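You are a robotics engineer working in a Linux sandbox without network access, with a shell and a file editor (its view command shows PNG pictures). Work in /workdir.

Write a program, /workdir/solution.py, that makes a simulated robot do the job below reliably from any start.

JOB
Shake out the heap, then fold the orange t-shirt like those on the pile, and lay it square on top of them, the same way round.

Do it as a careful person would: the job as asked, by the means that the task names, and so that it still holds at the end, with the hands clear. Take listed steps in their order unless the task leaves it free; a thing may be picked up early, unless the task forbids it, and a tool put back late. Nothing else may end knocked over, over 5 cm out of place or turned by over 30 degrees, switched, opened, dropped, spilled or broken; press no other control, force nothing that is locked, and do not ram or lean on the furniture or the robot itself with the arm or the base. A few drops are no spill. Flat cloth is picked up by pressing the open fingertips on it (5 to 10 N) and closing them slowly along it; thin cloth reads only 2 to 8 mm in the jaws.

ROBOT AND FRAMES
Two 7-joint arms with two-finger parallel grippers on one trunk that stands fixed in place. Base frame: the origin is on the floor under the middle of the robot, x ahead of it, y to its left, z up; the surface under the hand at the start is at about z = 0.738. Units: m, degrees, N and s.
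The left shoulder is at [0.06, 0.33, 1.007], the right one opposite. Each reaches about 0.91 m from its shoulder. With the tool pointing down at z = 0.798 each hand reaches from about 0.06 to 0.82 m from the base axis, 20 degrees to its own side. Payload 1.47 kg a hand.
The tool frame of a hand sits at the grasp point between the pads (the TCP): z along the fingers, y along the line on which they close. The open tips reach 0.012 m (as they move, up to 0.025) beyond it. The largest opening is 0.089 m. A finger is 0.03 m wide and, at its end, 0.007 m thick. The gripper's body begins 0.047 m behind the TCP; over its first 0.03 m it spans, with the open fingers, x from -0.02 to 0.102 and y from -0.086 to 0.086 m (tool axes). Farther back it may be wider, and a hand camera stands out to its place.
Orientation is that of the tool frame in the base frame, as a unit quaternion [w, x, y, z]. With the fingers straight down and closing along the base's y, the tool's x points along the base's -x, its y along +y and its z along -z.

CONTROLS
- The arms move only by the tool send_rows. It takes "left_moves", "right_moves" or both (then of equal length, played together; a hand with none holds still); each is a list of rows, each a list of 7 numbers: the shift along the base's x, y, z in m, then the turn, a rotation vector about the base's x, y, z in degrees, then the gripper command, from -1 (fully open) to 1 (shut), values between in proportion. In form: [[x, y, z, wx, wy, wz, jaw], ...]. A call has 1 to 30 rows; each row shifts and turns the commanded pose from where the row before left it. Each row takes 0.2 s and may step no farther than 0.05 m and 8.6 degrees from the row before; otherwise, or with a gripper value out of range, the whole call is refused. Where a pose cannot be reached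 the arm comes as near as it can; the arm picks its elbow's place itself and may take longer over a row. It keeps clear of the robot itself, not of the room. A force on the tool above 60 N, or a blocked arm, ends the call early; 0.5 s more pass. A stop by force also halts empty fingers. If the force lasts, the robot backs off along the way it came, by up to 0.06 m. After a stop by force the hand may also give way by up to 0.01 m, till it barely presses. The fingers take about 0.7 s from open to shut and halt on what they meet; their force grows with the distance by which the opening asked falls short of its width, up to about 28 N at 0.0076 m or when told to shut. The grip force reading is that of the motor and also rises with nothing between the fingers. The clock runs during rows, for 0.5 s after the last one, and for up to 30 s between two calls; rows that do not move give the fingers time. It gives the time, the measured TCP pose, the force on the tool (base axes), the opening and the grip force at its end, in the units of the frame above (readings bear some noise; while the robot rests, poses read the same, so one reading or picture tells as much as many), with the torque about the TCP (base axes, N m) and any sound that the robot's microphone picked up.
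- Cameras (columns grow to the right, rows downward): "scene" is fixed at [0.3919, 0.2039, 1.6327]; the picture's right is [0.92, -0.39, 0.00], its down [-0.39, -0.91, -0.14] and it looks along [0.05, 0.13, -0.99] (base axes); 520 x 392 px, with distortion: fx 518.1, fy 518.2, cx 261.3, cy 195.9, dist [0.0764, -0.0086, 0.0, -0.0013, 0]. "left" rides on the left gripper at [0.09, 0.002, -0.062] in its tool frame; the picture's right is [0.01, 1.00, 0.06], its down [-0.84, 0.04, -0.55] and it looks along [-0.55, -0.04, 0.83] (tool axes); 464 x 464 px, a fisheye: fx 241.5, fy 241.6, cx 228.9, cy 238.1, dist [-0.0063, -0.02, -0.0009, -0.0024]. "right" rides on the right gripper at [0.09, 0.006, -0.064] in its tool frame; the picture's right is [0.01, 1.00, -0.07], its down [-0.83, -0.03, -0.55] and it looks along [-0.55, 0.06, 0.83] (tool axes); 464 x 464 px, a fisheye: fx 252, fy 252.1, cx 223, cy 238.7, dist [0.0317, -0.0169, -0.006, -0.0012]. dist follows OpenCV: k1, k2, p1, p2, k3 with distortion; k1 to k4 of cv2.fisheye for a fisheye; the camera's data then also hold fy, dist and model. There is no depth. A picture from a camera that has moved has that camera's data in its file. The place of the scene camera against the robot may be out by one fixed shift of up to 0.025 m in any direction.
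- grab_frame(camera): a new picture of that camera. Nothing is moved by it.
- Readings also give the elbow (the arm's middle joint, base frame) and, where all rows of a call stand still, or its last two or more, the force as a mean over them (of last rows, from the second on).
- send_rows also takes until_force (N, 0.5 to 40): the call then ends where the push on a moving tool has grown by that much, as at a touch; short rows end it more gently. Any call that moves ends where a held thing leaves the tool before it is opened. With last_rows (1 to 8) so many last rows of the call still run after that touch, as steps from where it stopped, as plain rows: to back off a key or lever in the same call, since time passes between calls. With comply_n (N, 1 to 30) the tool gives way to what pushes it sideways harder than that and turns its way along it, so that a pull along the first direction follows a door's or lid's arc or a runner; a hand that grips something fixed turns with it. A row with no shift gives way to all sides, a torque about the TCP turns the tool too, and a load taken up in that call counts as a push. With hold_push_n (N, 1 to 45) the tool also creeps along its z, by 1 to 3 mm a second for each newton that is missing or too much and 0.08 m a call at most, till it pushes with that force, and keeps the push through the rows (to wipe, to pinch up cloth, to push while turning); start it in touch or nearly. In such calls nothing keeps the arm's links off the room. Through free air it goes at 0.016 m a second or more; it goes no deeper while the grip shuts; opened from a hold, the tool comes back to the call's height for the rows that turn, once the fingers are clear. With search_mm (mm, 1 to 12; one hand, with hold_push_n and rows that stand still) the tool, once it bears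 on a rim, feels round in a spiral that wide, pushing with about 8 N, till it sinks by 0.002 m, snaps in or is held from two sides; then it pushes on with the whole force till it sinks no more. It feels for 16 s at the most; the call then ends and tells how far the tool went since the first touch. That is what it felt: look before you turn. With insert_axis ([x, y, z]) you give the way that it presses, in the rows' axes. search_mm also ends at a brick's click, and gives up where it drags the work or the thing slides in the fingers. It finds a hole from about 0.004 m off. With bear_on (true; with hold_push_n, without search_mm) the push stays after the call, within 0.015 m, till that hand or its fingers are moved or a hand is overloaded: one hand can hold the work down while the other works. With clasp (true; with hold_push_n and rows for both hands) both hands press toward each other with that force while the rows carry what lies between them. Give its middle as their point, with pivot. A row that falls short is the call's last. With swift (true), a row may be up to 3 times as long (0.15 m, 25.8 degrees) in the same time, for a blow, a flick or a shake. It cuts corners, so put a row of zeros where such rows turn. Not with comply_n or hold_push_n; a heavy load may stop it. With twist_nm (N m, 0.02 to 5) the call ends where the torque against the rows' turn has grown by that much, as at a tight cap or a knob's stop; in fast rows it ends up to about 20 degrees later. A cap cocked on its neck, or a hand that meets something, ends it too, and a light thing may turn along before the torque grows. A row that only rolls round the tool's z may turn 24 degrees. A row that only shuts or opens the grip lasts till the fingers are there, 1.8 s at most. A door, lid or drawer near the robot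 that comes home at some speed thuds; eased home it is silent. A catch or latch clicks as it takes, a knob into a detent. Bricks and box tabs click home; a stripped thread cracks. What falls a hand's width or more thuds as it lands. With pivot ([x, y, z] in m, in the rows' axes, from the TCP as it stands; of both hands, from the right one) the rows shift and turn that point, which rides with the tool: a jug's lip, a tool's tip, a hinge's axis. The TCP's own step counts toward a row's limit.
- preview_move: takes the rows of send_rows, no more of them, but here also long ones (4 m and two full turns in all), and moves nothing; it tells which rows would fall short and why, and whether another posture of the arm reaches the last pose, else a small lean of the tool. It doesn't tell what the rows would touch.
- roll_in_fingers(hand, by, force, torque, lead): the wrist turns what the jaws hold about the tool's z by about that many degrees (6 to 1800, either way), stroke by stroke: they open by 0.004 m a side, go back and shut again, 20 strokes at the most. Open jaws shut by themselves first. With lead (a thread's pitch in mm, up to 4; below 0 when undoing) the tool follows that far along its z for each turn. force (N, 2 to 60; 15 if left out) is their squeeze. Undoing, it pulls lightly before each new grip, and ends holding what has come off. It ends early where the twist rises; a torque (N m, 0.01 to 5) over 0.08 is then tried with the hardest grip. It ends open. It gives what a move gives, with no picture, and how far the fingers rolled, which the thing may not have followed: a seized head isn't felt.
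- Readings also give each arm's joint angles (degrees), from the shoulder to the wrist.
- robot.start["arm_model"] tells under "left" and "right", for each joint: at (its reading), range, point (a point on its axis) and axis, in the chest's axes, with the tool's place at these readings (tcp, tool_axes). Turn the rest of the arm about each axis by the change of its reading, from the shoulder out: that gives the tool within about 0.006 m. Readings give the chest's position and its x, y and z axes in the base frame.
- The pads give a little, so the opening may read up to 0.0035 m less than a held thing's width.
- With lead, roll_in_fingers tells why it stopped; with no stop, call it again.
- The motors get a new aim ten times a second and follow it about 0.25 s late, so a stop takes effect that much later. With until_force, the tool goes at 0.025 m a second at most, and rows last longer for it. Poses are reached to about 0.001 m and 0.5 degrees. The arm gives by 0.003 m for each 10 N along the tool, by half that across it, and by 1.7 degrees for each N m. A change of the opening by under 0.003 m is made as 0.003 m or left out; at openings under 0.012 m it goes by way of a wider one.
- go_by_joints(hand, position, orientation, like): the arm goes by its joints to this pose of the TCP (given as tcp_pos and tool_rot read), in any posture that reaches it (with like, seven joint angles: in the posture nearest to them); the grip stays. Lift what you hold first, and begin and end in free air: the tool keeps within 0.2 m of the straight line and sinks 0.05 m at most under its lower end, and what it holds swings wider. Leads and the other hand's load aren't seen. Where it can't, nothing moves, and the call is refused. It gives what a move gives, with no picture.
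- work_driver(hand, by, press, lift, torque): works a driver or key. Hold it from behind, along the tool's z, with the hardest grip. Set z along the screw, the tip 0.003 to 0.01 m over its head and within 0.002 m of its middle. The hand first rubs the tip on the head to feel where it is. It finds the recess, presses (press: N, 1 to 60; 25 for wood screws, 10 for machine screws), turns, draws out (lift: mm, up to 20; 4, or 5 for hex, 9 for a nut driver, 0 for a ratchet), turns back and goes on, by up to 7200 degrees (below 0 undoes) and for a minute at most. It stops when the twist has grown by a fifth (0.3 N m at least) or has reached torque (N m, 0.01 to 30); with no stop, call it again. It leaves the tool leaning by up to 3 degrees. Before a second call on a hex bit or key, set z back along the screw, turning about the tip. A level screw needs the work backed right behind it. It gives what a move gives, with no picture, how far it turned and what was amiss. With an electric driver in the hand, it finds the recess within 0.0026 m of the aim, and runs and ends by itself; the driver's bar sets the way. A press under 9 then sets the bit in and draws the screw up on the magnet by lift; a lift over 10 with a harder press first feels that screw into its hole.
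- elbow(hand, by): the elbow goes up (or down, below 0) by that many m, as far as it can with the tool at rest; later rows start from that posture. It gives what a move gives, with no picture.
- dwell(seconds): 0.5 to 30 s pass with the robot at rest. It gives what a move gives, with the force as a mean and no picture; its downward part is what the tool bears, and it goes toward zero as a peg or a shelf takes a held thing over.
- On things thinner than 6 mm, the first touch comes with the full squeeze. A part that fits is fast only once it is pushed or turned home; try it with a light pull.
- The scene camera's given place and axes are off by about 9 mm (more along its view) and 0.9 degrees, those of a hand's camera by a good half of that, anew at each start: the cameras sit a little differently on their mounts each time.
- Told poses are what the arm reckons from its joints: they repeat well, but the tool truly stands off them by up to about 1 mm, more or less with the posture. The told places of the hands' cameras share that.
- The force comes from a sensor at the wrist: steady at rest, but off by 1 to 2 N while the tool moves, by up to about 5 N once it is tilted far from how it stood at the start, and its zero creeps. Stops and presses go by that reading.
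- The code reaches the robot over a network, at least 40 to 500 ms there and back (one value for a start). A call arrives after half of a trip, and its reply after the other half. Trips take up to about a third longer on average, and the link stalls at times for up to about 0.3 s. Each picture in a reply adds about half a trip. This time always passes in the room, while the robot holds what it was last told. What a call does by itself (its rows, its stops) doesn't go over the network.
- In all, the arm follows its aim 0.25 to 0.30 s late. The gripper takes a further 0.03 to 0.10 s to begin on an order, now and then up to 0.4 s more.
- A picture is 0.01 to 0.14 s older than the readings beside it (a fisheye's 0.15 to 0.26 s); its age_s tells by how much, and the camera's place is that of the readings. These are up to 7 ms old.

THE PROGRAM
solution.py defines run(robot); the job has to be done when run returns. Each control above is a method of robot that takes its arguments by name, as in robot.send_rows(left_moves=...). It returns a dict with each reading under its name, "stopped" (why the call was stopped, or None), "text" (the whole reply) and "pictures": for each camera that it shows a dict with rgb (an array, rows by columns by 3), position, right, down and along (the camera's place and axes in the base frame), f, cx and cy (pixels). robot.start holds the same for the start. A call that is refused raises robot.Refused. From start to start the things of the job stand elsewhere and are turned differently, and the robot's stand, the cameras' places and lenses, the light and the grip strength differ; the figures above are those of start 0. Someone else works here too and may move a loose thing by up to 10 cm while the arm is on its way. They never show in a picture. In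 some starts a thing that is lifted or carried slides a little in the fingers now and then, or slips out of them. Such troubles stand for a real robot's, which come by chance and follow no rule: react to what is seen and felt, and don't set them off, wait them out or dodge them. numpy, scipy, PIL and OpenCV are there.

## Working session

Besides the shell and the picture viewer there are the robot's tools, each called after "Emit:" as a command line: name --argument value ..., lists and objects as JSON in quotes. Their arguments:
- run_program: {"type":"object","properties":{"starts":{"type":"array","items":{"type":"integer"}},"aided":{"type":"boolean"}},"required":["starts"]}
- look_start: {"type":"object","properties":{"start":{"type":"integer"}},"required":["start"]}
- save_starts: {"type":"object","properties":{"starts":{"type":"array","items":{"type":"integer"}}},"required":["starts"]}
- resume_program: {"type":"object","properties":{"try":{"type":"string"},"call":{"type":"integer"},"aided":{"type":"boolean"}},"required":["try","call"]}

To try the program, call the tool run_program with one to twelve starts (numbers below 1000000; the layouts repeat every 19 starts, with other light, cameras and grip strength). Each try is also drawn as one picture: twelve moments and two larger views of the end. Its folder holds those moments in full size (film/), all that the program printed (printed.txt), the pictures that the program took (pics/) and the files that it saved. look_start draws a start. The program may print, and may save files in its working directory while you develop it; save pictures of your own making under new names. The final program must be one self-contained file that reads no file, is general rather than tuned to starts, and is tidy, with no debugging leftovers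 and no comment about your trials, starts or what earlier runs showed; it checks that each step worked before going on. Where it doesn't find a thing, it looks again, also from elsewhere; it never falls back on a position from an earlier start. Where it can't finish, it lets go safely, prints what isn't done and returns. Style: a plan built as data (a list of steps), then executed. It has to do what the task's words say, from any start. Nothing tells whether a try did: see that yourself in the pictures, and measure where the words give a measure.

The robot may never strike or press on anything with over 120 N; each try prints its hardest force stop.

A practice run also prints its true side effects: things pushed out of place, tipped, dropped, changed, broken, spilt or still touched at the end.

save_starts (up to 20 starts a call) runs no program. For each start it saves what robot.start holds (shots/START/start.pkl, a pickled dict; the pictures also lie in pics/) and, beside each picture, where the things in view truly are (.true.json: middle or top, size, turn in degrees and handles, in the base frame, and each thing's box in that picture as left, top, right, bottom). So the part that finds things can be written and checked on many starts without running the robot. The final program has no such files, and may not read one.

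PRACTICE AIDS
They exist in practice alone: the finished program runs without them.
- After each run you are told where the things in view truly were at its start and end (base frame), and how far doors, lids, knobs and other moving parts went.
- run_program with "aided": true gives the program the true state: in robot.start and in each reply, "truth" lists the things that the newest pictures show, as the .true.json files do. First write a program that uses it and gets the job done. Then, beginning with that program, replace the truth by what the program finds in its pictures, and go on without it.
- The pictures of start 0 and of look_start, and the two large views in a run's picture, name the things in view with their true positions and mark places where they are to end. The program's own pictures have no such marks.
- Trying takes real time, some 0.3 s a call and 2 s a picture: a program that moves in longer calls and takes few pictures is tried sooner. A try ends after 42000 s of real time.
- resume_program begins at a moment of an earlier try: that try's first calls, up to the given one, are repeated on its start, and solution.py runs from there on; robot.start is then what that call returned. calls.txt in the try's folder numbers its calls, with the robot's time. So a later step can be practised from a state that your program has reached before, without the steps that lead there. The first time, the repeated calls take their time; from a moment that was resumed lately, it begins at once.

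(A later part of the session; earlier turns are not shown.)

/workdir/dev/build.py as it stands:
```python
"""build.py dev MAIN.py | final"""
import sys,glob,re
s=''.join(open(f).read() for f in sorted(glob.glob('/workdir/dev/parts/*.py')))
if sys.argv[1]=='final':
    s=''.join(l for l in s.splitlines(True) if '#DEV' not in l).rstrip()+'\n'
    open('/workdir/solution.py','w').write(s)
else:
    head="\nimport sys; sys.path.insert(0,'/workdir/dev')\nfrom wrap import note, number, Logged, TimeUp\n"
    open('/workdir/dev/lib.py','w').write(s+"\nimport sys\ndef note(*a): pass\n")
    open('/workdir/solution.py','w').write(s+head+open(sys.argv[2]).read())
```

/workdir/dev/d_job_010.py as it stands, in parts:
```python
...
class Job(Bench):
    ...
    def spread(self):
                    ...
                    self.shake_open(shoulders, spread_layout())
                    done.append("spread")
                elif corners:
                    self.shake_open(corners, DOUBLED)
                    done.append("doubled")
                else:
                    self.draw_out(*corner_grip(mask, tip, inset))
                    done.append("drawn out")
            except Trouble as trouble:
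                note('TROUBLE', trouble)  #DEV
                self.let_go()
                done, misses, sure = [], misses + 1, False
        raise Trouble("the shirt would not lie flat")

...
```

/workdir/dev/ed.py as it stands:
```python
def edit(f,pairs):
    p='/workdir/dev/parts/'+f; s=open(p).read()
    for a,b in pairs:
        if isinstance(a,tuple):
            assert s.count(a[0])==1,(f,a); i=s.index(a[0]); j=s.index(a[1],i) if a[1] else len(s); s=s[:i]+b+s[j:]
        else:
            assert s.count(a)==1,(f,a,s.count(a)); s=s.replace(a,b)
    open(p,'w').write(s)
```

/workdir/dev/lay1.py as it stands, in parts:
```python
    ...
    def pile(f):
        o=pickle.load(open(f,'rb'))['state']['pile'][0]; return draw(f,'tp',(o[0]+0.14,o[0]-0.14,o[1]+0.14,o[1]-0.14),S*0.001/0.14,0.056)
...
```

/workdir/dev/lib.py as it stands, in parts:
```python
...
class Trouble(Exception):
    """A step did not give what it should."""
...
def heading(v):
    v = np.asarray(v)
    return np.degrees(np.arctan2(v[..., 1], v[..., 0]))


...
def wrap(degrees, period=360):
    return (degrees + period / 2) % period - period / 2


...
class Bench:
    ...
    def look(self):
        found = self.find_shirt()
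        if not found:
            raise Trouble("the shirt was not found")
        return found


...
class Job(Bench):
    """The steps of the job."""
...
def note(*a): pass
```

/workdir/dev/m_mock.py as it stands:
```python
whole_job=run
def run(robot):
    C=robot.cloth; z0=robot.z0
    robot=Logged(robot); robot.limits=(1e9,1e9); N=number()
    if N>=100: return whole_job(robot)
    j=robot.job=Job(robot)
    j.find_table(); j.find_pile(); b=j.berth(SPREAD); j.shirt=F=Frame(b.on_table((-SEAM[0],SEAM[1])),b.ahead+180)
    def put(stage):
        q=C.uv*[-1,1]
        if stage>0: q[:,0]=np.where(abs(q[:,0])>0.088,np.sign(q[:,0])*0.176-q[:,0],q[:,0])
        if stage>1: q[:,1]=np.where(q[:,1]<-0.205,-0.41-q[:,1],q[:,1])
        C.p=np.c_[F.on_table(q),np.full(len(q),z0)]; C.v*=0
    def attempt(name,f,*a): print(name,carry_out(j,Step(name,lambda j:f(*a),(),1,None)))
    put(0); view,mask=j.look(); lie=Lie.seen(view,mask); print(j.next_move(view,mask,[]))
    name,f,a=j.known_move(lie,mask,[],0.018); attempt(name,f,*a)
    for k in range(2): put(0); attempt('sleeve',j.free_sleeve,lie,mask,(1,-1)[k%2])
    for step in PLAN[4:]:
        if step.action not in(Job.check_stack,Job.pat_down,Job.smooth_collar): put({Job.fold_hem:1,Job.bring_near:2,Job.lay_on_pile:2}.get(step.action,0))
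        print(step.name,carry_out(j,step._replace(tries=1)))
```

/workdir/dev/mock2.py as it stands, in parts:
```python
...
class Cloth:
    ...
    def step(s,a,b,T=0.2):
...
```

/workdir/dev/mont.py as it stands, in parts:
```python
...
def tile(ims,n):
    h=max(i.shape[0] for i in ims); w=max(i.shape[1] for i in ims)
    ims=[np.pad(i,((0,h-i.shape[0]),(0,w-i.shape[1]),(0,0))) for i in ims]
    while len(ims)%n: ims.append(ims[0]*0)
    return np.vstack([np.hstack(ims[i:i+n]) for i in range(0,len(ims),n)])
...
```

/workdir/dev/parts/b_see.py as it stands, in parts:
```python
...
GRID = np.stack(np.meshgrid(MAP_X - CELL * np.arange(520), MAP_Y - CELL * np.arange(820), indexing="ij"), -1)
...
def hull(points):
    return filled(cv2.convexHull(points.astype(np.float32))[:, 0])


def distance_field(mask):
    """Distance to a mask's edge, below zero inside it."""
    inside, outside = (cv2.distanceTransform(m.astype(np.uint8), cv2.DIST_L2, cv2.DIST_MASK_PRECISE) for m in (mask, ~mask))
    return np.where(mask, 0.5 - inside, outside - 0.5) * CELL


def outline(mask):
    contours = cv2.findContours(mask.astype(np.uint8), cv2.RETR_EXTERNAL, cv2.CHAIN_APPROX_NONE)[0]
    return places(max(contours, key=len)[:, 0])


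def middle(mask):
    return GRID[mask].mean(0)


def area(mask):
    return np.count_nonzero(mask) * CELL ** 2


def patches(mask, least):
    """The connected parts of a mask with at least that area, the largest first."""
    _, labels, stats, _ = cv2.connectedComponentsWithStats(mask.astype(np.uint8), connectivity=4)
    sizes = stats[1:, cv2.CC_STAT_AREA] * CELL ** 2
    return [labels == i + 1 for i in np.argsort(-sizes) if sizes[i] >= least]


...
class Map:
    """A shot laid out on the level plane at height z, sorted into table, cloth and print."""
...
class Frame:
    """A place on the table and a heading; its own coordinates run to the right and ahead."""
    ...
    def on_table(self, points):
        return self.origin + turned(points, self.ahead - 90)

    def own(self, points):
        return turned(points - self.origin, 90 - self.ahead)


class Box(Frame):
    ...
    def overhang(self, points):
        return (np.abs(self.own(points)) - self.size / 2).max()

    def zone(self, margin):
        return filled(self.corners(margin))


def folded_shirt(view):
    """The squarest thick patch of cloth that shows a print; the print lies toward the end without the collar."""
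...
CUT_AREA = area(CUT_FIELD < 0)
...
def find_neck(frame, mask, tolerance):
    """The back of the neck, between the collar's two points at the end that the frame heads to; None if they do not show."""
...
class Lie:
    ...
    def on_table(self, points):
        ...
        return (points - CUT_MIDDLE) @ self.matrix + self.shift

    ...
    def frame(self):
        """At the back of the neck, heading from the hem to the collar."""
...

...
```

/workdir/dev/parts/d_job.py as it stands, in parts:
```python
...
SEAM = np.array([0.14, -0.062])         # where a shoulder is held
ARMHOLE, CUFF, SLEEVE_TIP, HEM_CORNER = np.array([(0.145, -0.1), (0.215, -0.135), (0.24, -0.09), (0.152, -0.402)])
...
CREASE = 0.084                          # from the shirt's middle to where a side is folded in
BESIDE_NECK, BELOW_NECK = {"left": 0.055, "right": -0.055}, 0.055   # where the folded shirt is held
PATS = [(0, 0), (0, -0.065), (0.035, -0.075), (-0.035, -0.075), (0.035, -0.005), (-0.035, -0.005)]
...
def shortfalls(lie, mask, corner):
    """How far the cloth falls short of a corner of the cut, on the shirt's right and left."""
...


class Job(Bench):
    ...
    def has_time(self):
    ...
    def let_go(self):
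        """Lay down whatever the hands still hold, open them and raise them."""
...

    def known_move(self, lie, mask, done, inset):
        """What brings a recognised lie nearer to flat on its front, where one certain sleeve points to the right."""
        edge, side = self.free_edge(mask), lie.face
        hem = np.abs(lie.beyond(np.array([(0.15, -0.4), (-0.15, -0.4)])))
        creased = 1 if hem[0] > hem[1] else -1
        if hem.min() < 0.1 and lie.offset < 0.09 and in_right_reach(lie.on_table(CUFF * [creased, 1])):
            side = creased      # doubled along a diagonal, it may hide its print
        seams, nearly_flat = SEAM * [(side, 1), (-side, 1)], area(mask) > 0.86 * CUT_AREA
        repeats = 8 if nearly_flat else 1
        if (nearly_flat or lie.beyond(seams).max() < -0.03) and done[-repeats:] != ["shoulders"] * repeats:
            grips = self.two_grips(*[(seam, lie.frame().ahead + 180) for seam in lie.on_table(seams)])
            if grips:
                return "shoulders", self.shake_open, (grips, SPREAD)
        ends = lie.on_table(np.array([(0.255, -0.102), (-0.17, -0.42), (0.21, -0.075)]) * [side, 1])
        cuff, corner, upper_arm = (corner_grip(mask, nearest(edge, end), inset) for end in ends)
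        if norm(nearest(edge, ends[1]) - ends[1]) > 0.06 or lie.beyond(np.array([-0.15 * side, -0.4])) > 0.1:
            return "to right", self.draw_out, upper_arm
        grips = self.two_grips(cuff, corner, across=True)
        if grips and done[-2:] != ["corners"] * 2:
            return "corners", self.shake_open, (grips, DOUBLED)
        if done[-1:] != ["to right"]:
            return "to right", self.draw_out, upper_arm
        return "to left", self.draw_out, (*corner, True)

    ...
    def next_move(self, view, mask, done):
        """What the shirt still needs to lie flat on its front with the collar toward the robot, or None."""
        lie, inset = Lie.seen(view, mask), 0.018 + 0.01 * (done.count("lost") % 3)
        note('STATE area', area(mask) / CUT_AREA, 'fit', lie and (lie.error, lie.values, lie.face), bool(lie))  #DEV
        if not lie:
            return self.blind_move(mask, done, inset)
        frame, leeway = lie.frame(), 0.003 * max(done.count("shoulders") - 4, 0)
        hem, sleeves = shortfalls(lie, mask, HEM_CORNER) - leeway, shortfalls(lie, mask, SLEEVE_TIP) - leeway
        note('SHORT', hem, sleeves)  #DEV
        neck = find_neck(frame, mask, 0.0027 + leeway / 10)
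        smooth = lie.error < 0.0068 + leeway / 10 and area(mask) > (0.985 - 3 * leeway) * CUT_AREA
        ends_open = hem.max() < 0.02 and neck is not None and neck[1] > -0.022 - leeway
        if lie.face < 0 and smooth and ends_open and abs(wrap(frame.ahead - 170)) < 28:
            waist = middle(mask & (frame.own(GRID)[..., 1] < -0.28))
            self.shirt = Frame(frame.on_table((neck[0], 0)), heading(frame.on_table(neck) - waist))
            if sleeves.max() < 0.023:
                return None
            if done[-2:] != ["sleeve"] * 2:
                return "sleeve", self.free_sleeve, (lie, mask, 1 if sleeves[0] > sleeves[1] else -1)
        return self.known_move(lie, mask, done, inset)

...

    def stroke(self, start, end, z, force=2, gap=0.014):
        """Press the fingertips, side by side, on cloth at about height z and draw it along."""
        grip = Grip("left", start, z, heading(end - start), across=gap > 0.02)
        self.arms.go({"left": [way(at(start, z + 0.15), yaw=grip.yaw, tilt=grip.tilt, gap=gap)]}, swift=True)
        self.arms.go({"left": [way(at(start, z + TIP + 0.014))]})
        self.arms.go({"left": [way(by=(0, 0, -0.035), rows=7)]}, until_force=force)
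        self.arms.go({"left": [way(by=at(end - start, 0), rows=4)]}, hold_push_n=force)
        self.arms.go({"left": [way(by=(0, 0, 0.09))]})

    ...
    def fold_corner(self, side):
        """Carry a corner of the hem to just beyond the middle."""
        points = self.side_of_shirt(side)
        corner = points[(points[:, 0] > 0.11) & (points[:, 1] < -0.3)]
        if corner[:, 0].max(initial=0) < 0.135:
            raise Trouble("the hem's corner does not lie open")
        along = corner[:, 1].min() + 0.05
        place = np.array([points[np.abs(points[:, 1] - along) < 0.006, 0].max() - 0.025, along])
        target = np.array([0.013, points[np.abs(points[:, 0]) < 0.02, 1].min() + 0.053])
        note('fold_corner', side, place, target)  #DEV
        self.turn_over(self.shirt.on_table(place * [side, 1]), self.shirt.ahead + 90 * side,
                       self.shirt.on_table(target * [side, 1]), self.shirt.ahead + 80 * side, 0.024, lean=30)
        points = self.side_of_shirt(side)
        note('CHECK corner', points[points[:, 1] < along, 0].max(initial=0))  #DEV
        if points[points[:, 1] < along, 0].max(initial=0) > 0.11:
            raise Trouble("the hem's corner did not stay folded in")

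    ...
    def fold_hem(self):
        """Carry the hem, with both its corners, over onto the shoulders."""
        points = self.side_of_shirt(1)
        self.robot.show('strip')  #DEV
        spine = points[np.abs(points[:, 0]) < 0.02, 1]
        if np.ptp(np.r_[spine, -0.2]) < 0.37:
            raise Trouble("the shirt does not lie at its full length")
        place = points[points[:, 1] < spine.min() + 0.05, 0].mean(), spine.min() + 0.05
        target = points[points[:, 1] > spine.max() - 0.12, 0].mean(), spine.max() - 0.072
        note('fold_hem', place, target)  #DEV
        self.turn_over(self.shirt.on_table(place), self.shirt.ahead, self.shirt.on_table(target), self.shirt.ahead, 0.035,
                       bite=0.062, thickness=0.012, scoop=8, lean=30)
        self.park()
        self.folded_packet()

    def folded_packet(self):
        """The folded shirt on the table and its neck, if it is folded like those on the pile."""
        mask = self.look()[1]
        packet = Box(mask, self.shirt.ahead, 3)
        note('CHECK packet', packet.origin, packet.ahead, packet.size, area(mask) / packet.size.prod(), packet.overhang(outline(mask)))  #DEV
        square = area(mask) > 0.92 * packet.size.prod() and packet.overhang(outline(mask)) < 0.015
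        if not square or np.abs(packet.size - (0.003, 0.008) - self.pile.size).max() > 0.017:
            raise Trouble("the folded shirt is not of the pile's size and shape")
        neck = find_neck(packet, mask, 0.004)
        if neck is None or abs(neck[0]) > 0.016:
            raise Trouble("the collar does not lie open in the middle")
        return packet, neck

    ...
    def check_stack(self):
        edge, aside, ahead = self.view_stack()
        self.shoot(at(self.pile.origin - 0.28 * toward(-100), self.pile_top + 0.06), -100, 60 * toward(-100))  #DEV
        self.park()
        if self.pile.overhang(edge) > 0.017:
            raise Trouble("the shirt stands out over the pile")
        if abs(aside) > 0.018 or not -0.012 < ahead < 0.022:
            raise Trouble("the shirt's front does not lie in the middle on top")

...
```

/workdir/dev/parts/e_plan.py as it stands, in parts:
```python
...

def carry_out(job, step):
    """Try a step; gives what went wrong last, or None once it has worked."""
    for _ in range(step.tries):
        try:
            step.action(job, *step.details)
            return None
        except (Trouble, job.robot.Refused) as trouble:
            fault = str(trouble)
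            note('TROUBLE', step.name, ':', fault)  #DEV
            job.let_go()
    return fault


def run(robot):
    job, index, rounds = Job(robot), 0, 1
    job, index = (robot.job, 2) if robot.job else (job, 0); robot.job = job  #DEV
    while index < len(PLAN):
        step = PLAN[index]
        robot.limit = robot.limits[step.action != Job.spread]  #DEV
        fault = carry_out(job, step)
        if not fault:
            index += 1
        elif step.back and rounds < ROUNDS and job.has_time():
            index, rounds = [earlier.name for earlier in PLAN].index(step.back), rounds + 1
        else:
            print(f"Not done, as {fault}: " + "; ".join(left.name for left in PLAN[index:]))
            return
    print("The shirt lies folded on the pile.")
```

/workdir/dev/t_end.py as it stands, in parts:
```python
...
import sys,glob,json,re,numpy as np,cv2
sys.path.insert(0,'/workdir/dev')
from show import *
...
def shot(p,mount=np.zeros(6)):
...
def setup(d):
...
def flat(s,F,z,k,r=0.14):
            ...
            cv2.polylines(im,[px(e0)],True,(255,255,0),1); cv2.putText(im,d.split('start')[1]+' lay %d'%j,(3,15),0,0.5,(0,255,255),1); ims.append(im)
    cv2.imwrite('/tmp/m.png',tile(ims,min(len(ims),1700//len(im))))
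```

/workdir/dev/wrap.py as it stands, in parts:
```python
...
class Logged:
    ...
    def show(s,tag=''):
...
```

```bash
cd /workdir; python3 - <<'E'
import sys; sys.path.insert(0,'dev')
from ed import edit
edit('d_job.py',[
("-0.055}, 0.055 ","-0.055}, 0.06  "),
("spine.max() - 0.072","spine.max() - 0.068"),
("area(mask) > 0.92 * packet","area(mask) > 0.955 * packet"),
("""        if self.pile.overhang(edge) > 0.017:
""","""        if self.pile.overhang(edge) > 0.017 or self.pile.own(edge)[:, 1].min() < -self.pile.size[1] / 2 - 0.011:
"""),
("def known_move(self, lie, mask, done, inset):","def known_move(self, lie, mask, done, inset, nearly_flat):"),
("""        seams, nearly_flat = SEAM * [(side, 1), (-side, 1)], area(mask) > 0.86 * CUT_AREA
        repeats = 8 if nearly_flat else 1
""","""        seams, repeats = SEAM * [(side, 1), (-side, 1)], 3 if nearly_flat else 1
"""),
(("        frame, leeway = lie.frame(), 0.003","    def stroke(self"),'''        frame, leeway = lie.frame(), 0.002 * max(done.count("shoulders") - 5, 0)
        hem, sleeves = shortfalls(lie, mask, HEM_CORNER) - leeway, shortfalls(lie, mask, SLEEVE_TIP) - 2 * leeway
        note('SHORT', hem, sleeves)  #DEV
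        neck = find_neck(frame, mask, 0.0027 + leeway / 20)
        collar_open = neck is not None and abs(neck[0]) < 0.018 and neck[1] > -0.022
        smooth = lie.error < 0.0068 + leeway / 10 and area(mask) > (0.985 - 3 * leeway) * CUT_AREA and hem.max() < 0.02
        if lie.face < 0 and smooth and collar_open and abs(wrap(frame.ahead - 170)) < 28:
            waist = middle(mask & (frame.own(GRID)[..., 1] < -0.28))
            self.shirt = Frame(frame.on_table((neck[0], 0)), heading(frame.on_table(neck) - waist))
            if sleeves.max() < 0.023:
                return None
            if [name for name in done if name != "lost"][-3:] != ["sleeve"] * 3:
                return "sleeve", self.free_sleeve, (lie, mask, 1 if sleeves[0] > sleeves[1] else -1)
        lifts = [name for name in done if name not in ("sleeve", "lost")]
        return self.known_move(lie, mask, lifts, inset, area(mask) > (0.86 if collar_open else 0.96) * CUT_AREA)

    def spread(self):
        """Shake the shirt out until it lies flat on its front with the collar toward the robot."""
        done = []
        while self.has_time() and len(done) < 50:
            view, mask = self.look()
            self.robot.show('look')  #DEV
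            needed = self.next_move(view, mask, done)
            if not needed:
                return
            name, move, details = needed
            note('ACT', dict(shoulders='C', corners='B', sleeve='S').get(name, name[3].upper()))  #DEV
            done.append(name)
            try:
                move(*details)
            except Trouble:
                note('TROUBLE', sys.exc_info()[1])  #DEV
                self.let_go()
                done.append("lost")
        raise Trouble("the shirt would not lie flat")

'''),
])
E
python3 dev/build.py dev dev/m_mock.py; python3 - <<'E'
import glob,re
# outcome of sleeve moves in the aided runs
for d in sorted(glob.glob('/workdir/runs/01[89]_start*')):
    log=open(d+'/log.txt').read()
    t=re.findall(r'^(SHORT.*|ACT \w|free_sleeve .*)$',log,re.M); o=[]
    for i,x in enumerate(t):
        if x=='ACT S':
            f=lambda s:[round(float(v)*1000) for v in re.findall(r'-?\d\.\d*',s)[2:]]
            side=int(t[i+1].split()[1]); k=0 if side>0 else 1
            if i+2<len(t): o.append('%+d:%d>%d'%(side,f(t[i-1])[k],f(t[i+2])[k]))
    if o: print(d.split('start')[1],*o)
E
```

```text
110 -1:42>10 -1:30>19 -1:38>4
79 -1:27>15 +1:29>26 +1:26>22 -1:30>0
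80 +1:38>30 +1:30>23
81 +1:38>18 -1:24>6
82 -1:47>50 -1:50>47 +1:35>8
83 +1:39>35 +1:35>11 +1:38>23 -1:41>3
84 +1:42>37 +1:37>27 +1:30>2
85 +1:38>27 -1:30>8 +1:25>11 +1:49>21
87 +1:30>7 -1:39>3 +1:24>5
93 +1:41>19 +1:36>22 +1:31>15
96 +1:36>31 +1:31>29 +1:46>33 +1:33>26
104 +1:46>38 +1:38>30 +1:29>3 +1:28>13
112 +1:28>12 +1:32>25 +1:25>16
89 +1:44>25 -1:31>6 +1:46>29 +1:29>10 -1:39>6
90 +1:31>22
92 +1:37>30 +1:30>28 +1:41>31 +1:31>24 +1:34>13 +1:27>30 +1:30>34
94 +1:29>15
97 +1:39>22 -1:32>7
99 +1:26>19
```

```bash
cd /workdir; cat > /tmp/t.py <<'E'
import sys; sys.path.insert(0,'/workdir/dev')
from t_end import *
ims=[]
for s,ns in (('129',(180,198,220)),('130',(231,293,335,351)),('131',(157,229,361)),('132',(615,669))):
    d=f'/workdir/runs/022_start{s}'; P,top,mount,piles,stacks=setup(d); table=top-0.036
    job=L.Job.__new__(L.Job); job.table=table; job.pile_top=top; job.puzzles=0
    job.pile=L.folded_shirt(L.Map(shot(piles[0],mount),top-0.008))
    bare=L.patches(L.Map(shot(P[1]),table).bare,0)[0]; job.room=-L.distance_field(L.hull(L.outline(bare)))
    for p in P:
        if p['n'] not in ns: continue
        v=L.Map(shot(p,mount),table+0.005); m=L.patches(v.cloth&~job.pile.zone(0.02),0.012)[0]
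        a=job.next_move(v,m,['corners','shoulders']); b=job.next_move(v,m,['corners']+['shoulders']*3)
        F=L.Frame((0.5,0.5),180); k=0.45; im=flat(v.shot,F,v.z,k,0.33); px=lambda q:(int((F.own(q)[0]+0.33)*1000*k),int((0.33-F.own(q)[1])*1000*k))
        for x,c in((a,(255,255,0)),(b,(0,255,255))):
            if not x: continue
            pts=[g.place for g in x[2][0].values()] if isinstance(x[2][0],dict) else [x[2][0]] if x[0]!='sleeve' else []
            for q in pts: cv2.circle(im,px(q),3,c,-1)
        cv2.putText(im,'%s %d %s / %s'%(s,p['n'],a and a[0],b and b[0]),(2,12),0,0.45,(0,255,255),1); ims.append(im)
cv2.imwrite('/tmp/m.png',tile(ims,6))
E
python3 /tmp/t.py
```

```text
(no output)
```

View /tmp/m.png

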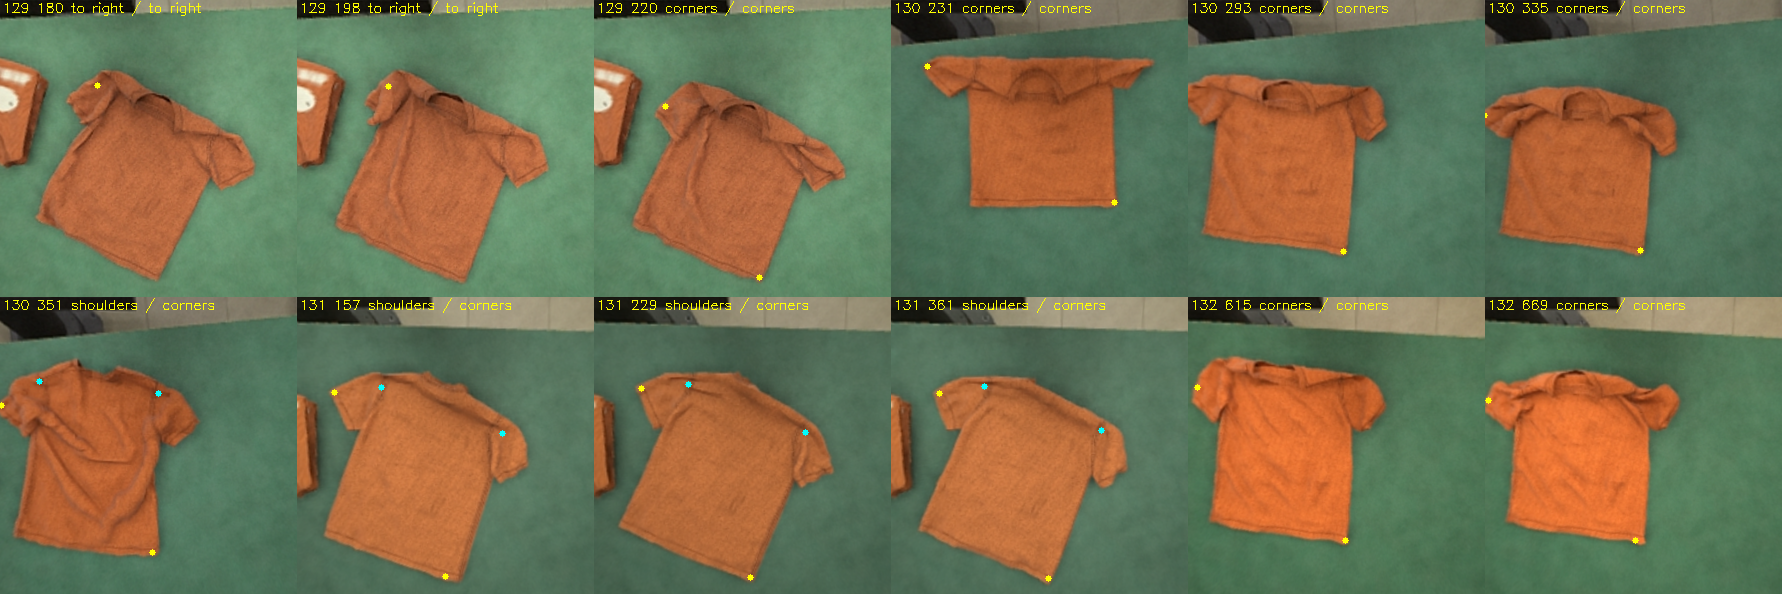

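```bash
cd /workdir; python3 - <<'E'
import sys; sys.path.insert(0,'dev')
from ed import edit
edit('d_job.py',[
("""            except Trouble:
                note('TROUBLE', sys.exc_info()[1])  #DEV
""","""            except Trouble as trouble:
                note('TROUBLE', trouble)  #DEV
                print(f"Letting go to look again, as {trouble}.")
"""),
("< 0.02, 1].min() + 0.053","< 0.02, 1].min(initial=-0.3) + 0.053"),
])
edit('e_plan.py',[
(("def carry_out(job, step):","def run(robot):"),'''def carry_out(job, step):
    """Try a step; tells whether it has worked."""
    for _ in range(step.tries):
        try:
            step.action(job, *step.details)
            return True
        except (Trouble, job.robot.Refused) as trouble:
            note('TROUBLE', step.name, ':', trouble)  #DEV
            print(f"Could not {step.name}, as {trouble}.")
            with suppress(job.robot.Refused):
                job.let_go()
    return False


'''),
("""        fault = carry_out(job, step)
        if not fault:
""","""        if carry_out(job, step):
"""),
("""print(f"Not done, as {fault}: " + ""","""print("Not done: " + """),
])
E
python3 dev/build.py dev dev/m_mock.py; timeout 400 python3 dev/mock2.py 15 2>&1 | tail -3 | cut -c1-200; python3 dev/build.py final; grep -n 'V\.\|V\[\|note(\|sys\.\|DEV\|show(' solution.py; python3 -c "import solution"; tail -32 solution.py; cp solution.py dev/final_v2.py
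```

```text
    name,f,a=j.known_move(lie,mask,[],0.018); attempt(name,f,*a)
             ~~~~~~~~~~~~^^^^^^^^^^^^^^^^^^^
TypeError: Job.known_move() missing 1 required positional argument: 'nearly_flat'
    Step("pat it down", Job.pat_down, (), 2, AFRESH),
    Step("smooth its collar", Job.smooth_collar, (), 2, AFRESH),
    Step("see that it lies neatly on the pile", Job.check_stack, (), 1, AFRESH),
]
ROUNDS = 8


def carry_out(job, step):
    """Try a step; tells whether it has worked."""
    for _ in range(step.tries):
        try:
            step.action(job, *step.details)
            return True
        except (Trouble, job.robot.Refused) as trouble:
            print(f"Could not {step.name}, as {trouble}.")
            with suppress(job.robot.Refused):
                job.let_go()
    return False


def run(robot):
    job, index, rounds = Job(robot), 0, 1
    while index < len(PLAN):
        step = PLAN[index]
        if carry_out(job, step):
            index += 1
        elif step.back and rounds < ROUNDS and job.has_time():
            index, rounds = [earlier.name for earlier in PLAN].index(step.back), rounds + 1
        else:
            print("Not done: " + "; ".join(left.name for left in PLAN[index:]))
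            return
    print("The shirt lies folded on the pile.")
```

Emit:
run_program --starts '[137,138,139,140,141,142,143,144,148,149,150,151]'

```text
start 137: the program ran to its end; ended at 797 s after 383 calls; force stops 0; side effects: none; picture: runs/023_start137/film.png
truly, at the start (base frame, m): orange t-shirt middle [0.437, 0.426, 0.769], its own corners (two of the hem, then the upper outer ends) [[0.447, 0.373, 0.74], [0.42, 0.418, 0.74], [0.44, 0.478, 0.739], [0.518, 0.372, 0.739]], the middle of its top edge [0.443, 0.486, 0.764], 19% lying open; folded orange t-shirt middle [0.418, 0.063, 0.768]; folded orange t-shirt middle [0.422, 0.07, 0.748]
truly, at the end (base frame, m): orange t-shirt middle [0.405, 0.062, 0.779], its own corners (two of the hem, then the upper outer ends) [[0.489, 0.109, 0.779], [0.489, 0.076, 0.785], [0.405, 0.099, 0.782], [0.423, 0.019, 0.78]], the middle of its top edge [0.501, 0.092, 0.791], 25% lying open
Letting go to look again, as the cloth slipped from the fingers.
Could not fold the hem up to the shoulders, as the folded shirt is not of the pile's size and shape.
Could not fold the hem up to the shoulders, as the shirt does not lie at its full length.
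Could not fold the hem up to the shoulders, as the shirt does not lie at its full length.
The shirt lies folded on the pile.

start 138: the program ran to its end; ended at 485 s after 232 calls; force stops 0; side effects: none; picture: runs/023_start138/film.png
truly, at the start (base frame, m): orange t-shirt middle [0.474, 0.322, 0.775], its own corners (two of the hem, then the upper outer ends) [[0.482, 0.288, 0.741], [0.505, 0.311, 0.741], [0.534, 0.381, 0.74], [0.551, 0.248, 0.744]], the middle of its top edge [0.456, 0.385, 0.745], 17% lying open; folded orange t-shirt middle [0.401, -0.004, 0.769]; folded orange t-shirt middle [0.406, 0.003, 0.749]
truly, at the end (base frame, m): orange t-shirt middle [0.397, 0.0, 0.779], its own corners (two of the hem, then the upper outer ends) [[0.498, -0.004, 0.792], [0.481, 0.005, 0.785], [0.395, 0.05, 0.776], [0.401, -0.047, 0.786]], the middle of its top edge [0.497, 0.009, 0.793], 26% lying open
The shirt lies folded on the pile.

start 139: the program ran to its end; ended at 499 s after 274 calls; force stops 0; side effects: none; picture: runs/023_start139/film.png
truly, at the start (base frame, m): orange t-shirt middle [0.537, 0.315, 0.775], its own corners (two of the hem, then the upper outer ends) [[0.586, 0.234, 0.744], [0.558, 0.271, 0.744], [0.558, 0.392, 0.743], [0.588, 0.269, 0.773]], the middle of its top edge [0.53, 0.364, 0.759], 17% lying open; folded orange t-shirt middle [0.588, 0.031, 0.772]; folded orange t-shirt middle [0.588, 0.039, 0.752]
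truly, at the end (base frame, m): orange t-shirt middle [0.576, 0.024, 0.782], its own corners (two of the hem, then the upper outer ends) [[0.644, 0.075, 0.786], [0.642, 0.057, 0.792], [0.565, 0.077, 0.779], [0.621, 0.0, 0.786]], the middle of its top edge [0.659, 0.085, 0.785], 25% lying open
The shirt lies folded on the pile.

start 140: the program ran to its end; ended at 417 s after 205 calls; force stops 0; side effects: none; picture: runs/023_start140/film.png
truly, at the start (base frame, m): orange t-shirt middle [0.449, 0.378, 0.774], its own corners (two of the hem, then the upper outer ends) [[0.528, 0.385, 0.743], [0.456, 0.374, 0.743], [0.397, 0.475, 0.743], [0.505, 0.303, 0.743]], the middle of its top edge [0.365, 0.398, 0.747], 20% lying open; folded orange t-shirt middle [0.47, -0.006, 0.772]; folded orange t-shirt middle [0.476, 0.0, 0.752]
truly, at the end (base frame, m): orange t-shirt middle [0.461, -0.006, 0.782], its own corners (two of the hem, then the upper outer ends) [[0.569, 0.0, 0.792], [0.56, -0.007, 0.792], [0.467, 0.036, 0.782], [0.474, -0.05, 0.784]], the middle of its top edge [0.559, 0.003, 0.795], 25% lying open
The shirt lies folded on the pile.

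start 141: the program ran to its end; ended at 452 s after 222 calls; force stops 0; side effects: none; picture: runs/023_start141/film.png
truly, at the start (base frame, m): orange t-shirt middle [0.486, 0.363, 0.772], its own corners (two of the hem, then the upper outer ends) [[0.56, 0.378, 0.745], [0.492, 0.387, 0.745], [0.406, 0.407, 0.789], [0.538, 0.294, 0.744]], the middle of its top edge [0.397, 0.407, 0.749], 19% lying open; folded orange t-shirt middle [0.492, 0.043, 0.773]; folded orange t-shirt middle [0.499, 0.047, 0.753]
truly, at the end (base frame, m): orange t-shirt middle [0.492, 0.052, 0.785], its own corners (two of the hem, then the upper outer ends) [[0.595, 0.037, 0.793], [0.578, 0.015, 0.802], [0.508, 0.101, 0.78], [0.487, 0.0, 0.786]], the middle of its top edge [0.583, 0.016, 0.805], 26% lying open
The shirt lies folded on the pile.

start 142: the program ran to its end; ended at 409 s after 197 calls; force stops 0; side effects: none; picture: runs/023_start142/film.png
truly, at the start (base frame, m): orange t-shirt middle [0.486, 0.336, 0.774], its own corners (two of the hem, then the upper outer ends) [[0.565, 0.334, 0.743], [0.493, 0.331, 0.743], [0.446, 0.439, 0.743], [0.534, 0.255, 0.743]], the middle of its top edge [0.405, 0.366, 0.747], 20% lying open; folded orange t-shirt middle [0.439, 0.03, 0.771]; folded orange t-shirt middle [0.446, 0.034, 0.752]
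truly, at the end (base frame, m): orange t-shirt middle [0.44, 0.027, 0.781], its own corners (two of the hem, then the upper outer ends) [[0.539, 0.007, 0.791], [0.511, -0.004, 0.787], [0.453, 0.047, 0.783], [0.452, -0.014, 0.789]], the middle of its top edge [0.54, 0.007, 0.794], 27% lying open
The shirt lies folded on the pile.

start 143: the program ran to its end; ended at 695 s after 339 calls; force stops 0; side effects: none; picture: runs/023_start143/film.png
truly, at the start (base frame, m): orange t-shirt middle [0.502, 0.371, 0.773], its own corners (two of the hem, then the upper outer ends) [[0.423, 0.371, 0.743], [0.495, 0.377, 0.743], [0.545, 0.27, 0.742], [0.452, 0.451, 0.742]], the middle of its top edge [0.584, 0.345, 0.746], 21% lying open; folded orange t-shirt middle [0.398, 0.067, 0.771]; folded orange t-shirt middle [0.401, 0.075, 0.751]
truly, at the end (base frame, m): orange t-shirt middle [0.385, 0.065, 0.781], its own corners (two of the hem, then the upper outer ends) [[0.471, 0.085, 0.779], [0.468, 0.085, 0.788], [0.381, 0.115, 0.778], [0.41, 0.047, 0.784]], the middle of its top edge [0.476, 0.105, 0.784], 26% lying open
The shirt lies folded on the pile.

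start 144: the program ran to its end; ended at 1274 s after 650 calls; force stops 0; side effects: none; picture: runs/023_start144/film.png
truly, at the start (base frame, m): orange t-shirt middle [0.446, 0.392, 0.782], its own corners (two of the hem, then the upper outer ends) [[0.507, 0.387, 0.751], [0.458, 0.381, 0.751], [0.395, 0.421, 0.75], [0.504, 0.309, 0.75]], the middle of its top edge [0.397, 0.373, 0.751], 18% lying open; folded orange t-shirt middle [0.504, 0.153, 0.779]; folded orange t-shirt middle [0.509, 0.159, 0.759]
truly, at the end (base frame, m): orange t-shirt middle [0.483, 0.155, 0.789], its own corners (two of the hem, then the upper outer ends) [[0.558, 0.16, 0.79], [0.566, 0.134, 0.795], [0.485, 0.194, 0.786], [0.465, 0.134, 0.799]], the middle of its top edge [0.597, 0.156, 0.791], 25% lying open
The shirt lies folded on the pile.

start 148: the program ran to its end; ended at 831 s after 403 calls; force stops 0; side effects: none; picture: runs/023_start148/film.png
truly, at the start (base frame, m): orange t-shirt middle [0.455, 0.41, 0.783], its own corners (two of the hem, then the upper outer ends) [[0.46, 0.34, 0.751], [0.467, 0.38, 0.751], [0.39, 0.461, 0.751], [0.563, 0.403, 0.751]], the middle of its top edge [0.421, 0.462, 0.766], 20% lying open; folded orange t-shirt middle [0.417, 0.168, 0.779]; folded orange t-shirt middle [0.424, 0.172, 0.76]
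truly, at the end (base frame, m): orange t-shirt middle [0.401, 0.167, 0.79], its own corners (two of the hem, then the upper outer ends) [[0.489, 0.153, 0.796], [0.48, 0.144, 0.796], [0.433, 0.203, 0.788], [0.412, 0.129, 0.793]], the middle of its top edge [0.51, 0.153, 0.798], 26% lying open
Could not bring it within reach of both hands, as the folded shirt is not of the pile's size and shape.
The shirt lies folded on the pile.

start 149: the program ran to its end; ended at 317 s after 185 calls; force stops 0; side effects: none; picture: runs/023_start149/film.png
truly, at the start (base frame, m): orange t-shirt middle [0.525, 0.361, 0.773], its own corners (two of the hem, then the upper outer ends) [[0.616, 0.449, 0.751], [0.565, 0.444, 0.751], [0.468, 0.474, 0.75], [0.59, 0.294, 0.75]], the middle of its top edge [0.433, 0.371, 0.755], 24% lying open; folded orange t-shirt middle [0.522, 0.034, 0.779]; folded orange t-shirt middle [0.525, 0.042, 0.759]
truly, at the end (base frame, m): orange t-shirt middle [0.508, 0.033, 0.788], its own corners (two of the hem, then the upper outer ends) [[0.607, 0.052, 0.792], [0.609, 0.048, 0.798], [0.506, 0.076, 0.786], [0.52, 0.003, 0.798]], the middle of its top edge [0.599, 0.07, 0.798], 27% lying open
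The shirt lies folded on the pile.

start 150: the program ran to its end; ended at 553 s after 269 calls; force stops 0; side effects: none; picture: runs/023_start150/film.png
truly, at the start (base frame, m): orange t-shirt middle [0.458, 0.369, 0.769], its own corners (two of the hem, then the upper outer ends) [[0.526, 0.393, 0.74], [0.465, 0.396, 0.761], [0.397, 0.442, 0.739], [0.541, 0.306, 0.739]], the middle of its top edge [0.394, 0.385, 0.742], 18% lying open; folded orange t-shirt middle [0.501, 0.125, 0.767]; folded orange t-shirt middle [0.507, 0.131, 0.748]
truly, at the end (base frame, m): orange t-shirt middle [0.491, 0.127, 0.778], its own corners (two of the hem, then the upper outer ends) [[0.581, 0.105, 0.778], [0.575, 0.147, 0.783], [0.504, 0.172, 0.778], [0.517, 0.095, 0.787]], the middle of its top edge [0.595, 0.14, 0.787], 25% lying open
The shirt lies folded on the pile.

start 151: the program ran to its end; ended at 373 s after 217 calls; force stops 0; side effects: none; picture: runs/023_start151/film.png
truly, at the start (base frame, m): orange t-shirt middle [0.487, 0.341, 0.777], its own corners (two of the hem, then the upper outer ends) [[0.566, 0.341, 0.747], [0.494, 0.336, 0.747], [0.443, 0.442, 0.747], [0.537, 0.261, 0.747]], the middle of its top edge [0.405, 0.368, 0.751], 20% lying open; folded orange t-shirt middle [0.469, -0.024, 0.775]; folded orange t-shirt middle [0.475, -0.02, 0.755]
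truly, at the end (base frame, m): orange t-shirt middle [0.462, -0.017, 0.786], its own corners (two of the hem, then the upper outer ends) [[0.54, -0.035, 0.788], [0.551, -0.042, 0.792], [0.472, 0.002, 0.783], [0.475, -0.062, 0.79]], the middle of its top edge [0.565, -0.033, 0.79], 27% lying open
The shirt lies folded on the pile.
```

```bash
cd /workdir; cmp solution.py dev/final_v2.py && echo same; sed -i 's/known_move(lie,mask,\[\],0.018)/known_move(lie,mask,[],0.018,True)/' dev/mock2.py; grep -n known_move dev/mock2.py | cut -c1-160; python3 dev/t_end.py 023
```

```text
same
137 lay 1 over pile: right,collar [2, -8] left,fold [3, -4] box 7 print [0, 4] 0.94 pile moved [0, 0] -1 [181, 211]
138 lay 1 over pile: right,collar [-4, 0] left,fold [-4, -8] box 11 print [1, 3] 0.97 pile moved [0, 1] -3 [182, 210]
139 lay 1 over pile: right,collar [-5, -7] left,fold [0, -2] box 2 print [-3, 1] 0.88 pile moved [0, 0] 0 [181, 211]
140 lay 1 over pile: right,collar [-1, -1] left,fold [4, -10] box 7 print [2, -2] 0.89 pile moved [1, 0] 1 [180, 211]
141 lay 1 over pile: right,collar [-7, 2] left,fold [3, -11] box 11 print [-1, 3] 0.86 pile moved [0, 0] 0 [181, 212]
142 lay 1 over pile: right,collar [11, 1] left,fold [6, -11] box 13 print [-3, 16] 0.92 pile moved [0, 0] 1 [183, 214]
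143 lay 1 over pile: right,collar [-1, -6] left,fold [6, -7] box 9 print [-7, 2] 1.01 pile moved [0, 0] -0 [180, 211]
144 lay 1 over pile: right,collar [-4, -8] left,fold [4, -1] box 5 print [-7, 0] 0.94 pile moved [0, 0] 1 [183, 214]
148 lay 1 over pile: right,collar [3, -5] left,fold [-6, -3] box 5 print [0, 1] 1.04 pile moved [-1, 0] -1 [180, 211]
149 lay 1 over pile: right,collar [0, -9] left,fold [9, -3] box 11 print [-5, -3] 0.91 pile moved [0, 0] 2 [182, 213]
150 lay 1 over pile: right,collar [-5, -6] left,fold [2, -8] box 4 print [-6, 1] 1.09 pile moved [0, 0] 2 [179, 210]
151 lay 1 over pile: right,collar [0, -4] left,fold [5, -9] box 9 print [-6, -1] 0.89 pile moved [1, 0] 0 [180, 211]
```

View /tmp/m.png

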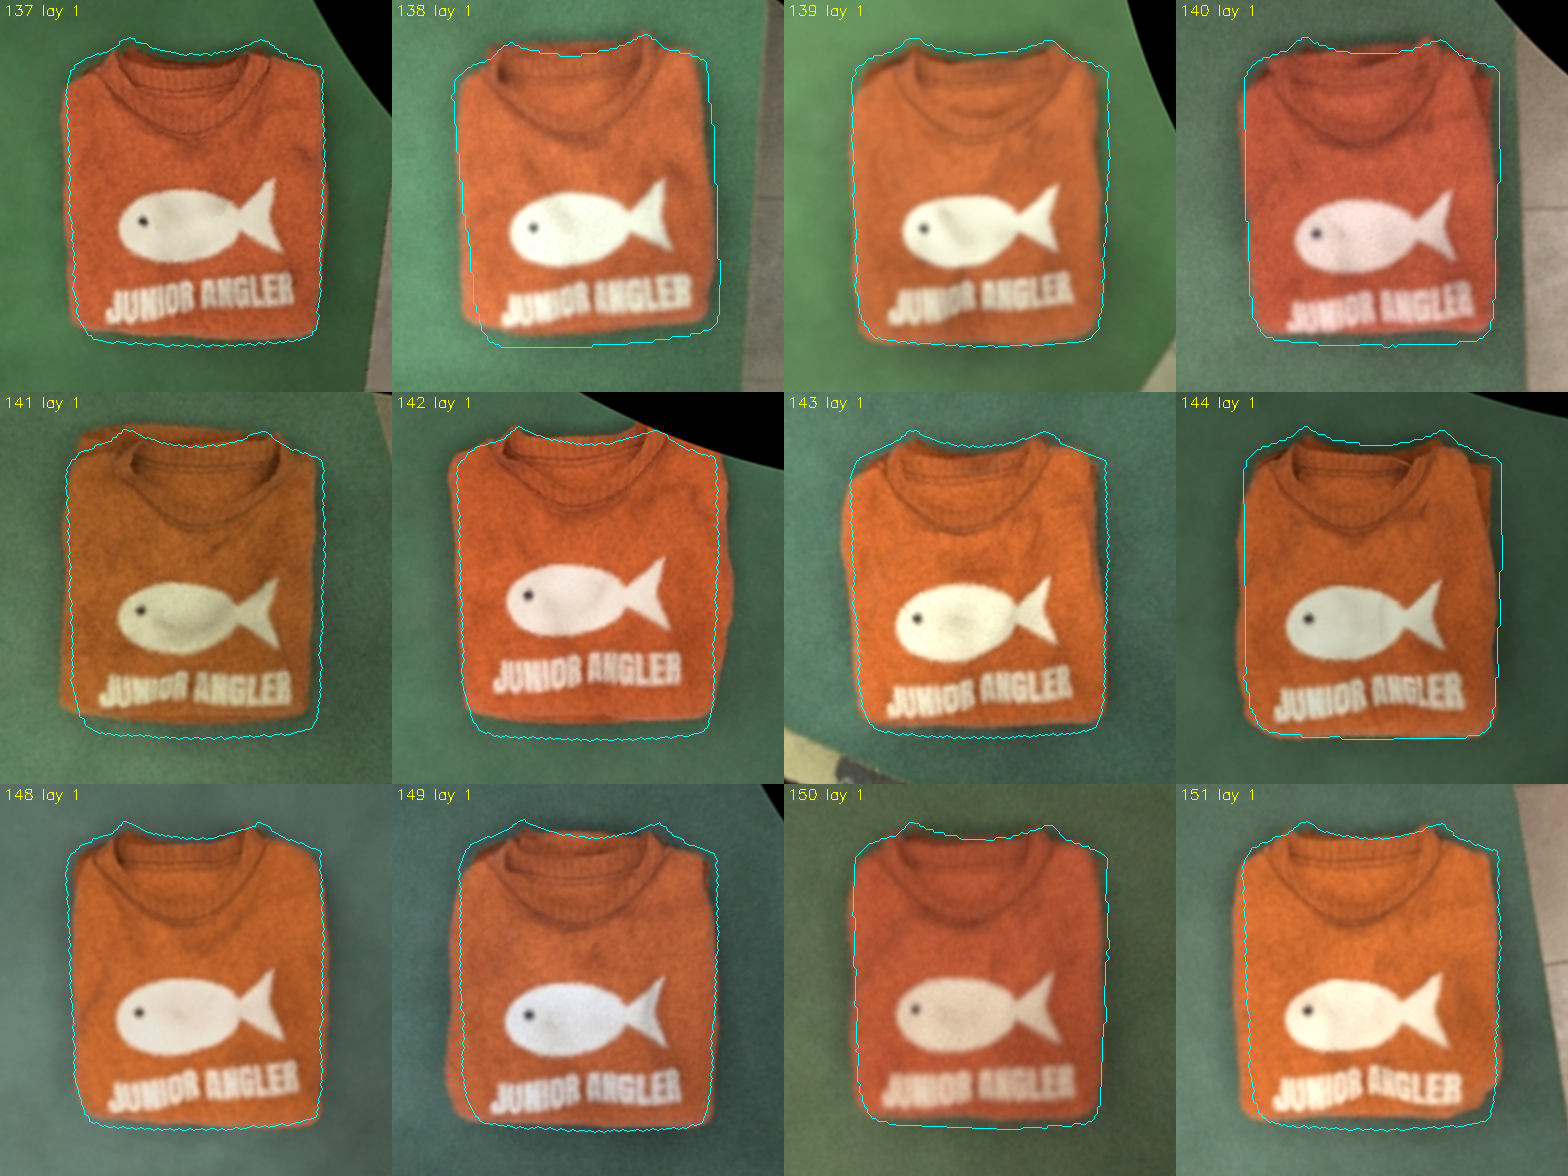

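```bash
cd /workdir; python3 dev/t_spread.py 023 0.28 10 138 139 140 141 142 149 150 151 137 148 | cut -c1-200; python3 dev/t_spread.py 023 0.28 10 144 143
```

```text
138 R B B L B R B C FLAT f f f f f
139 R B R B L B R B C C C S FLAT f f f f f
140 R B C C S FLAT f f f f f R
141 R B L B R B C S S FLAT f f f f f
142 R B B C S FLAT f f f f f
149 R B C S FLAT f f f f f
150 R B L B B C S S S C S FLAT f f f f f R
151 R B C S S S C S FLAT f f f f f
137 R B C R B L B C S FLAT f f f f f R B B C S FLAT f f f f f
148 R B L R B C C S S FLAT f f f f f R B B L B B C S FLAT f f f f f R
144 R R B R B C R B B C R B B C R B L B R B C R B B L B R B C C R B C L B C R B C FLAT f f f f f R R R
143 R B R B L B C R B C B C C S C S FLAT f f f f f R
```

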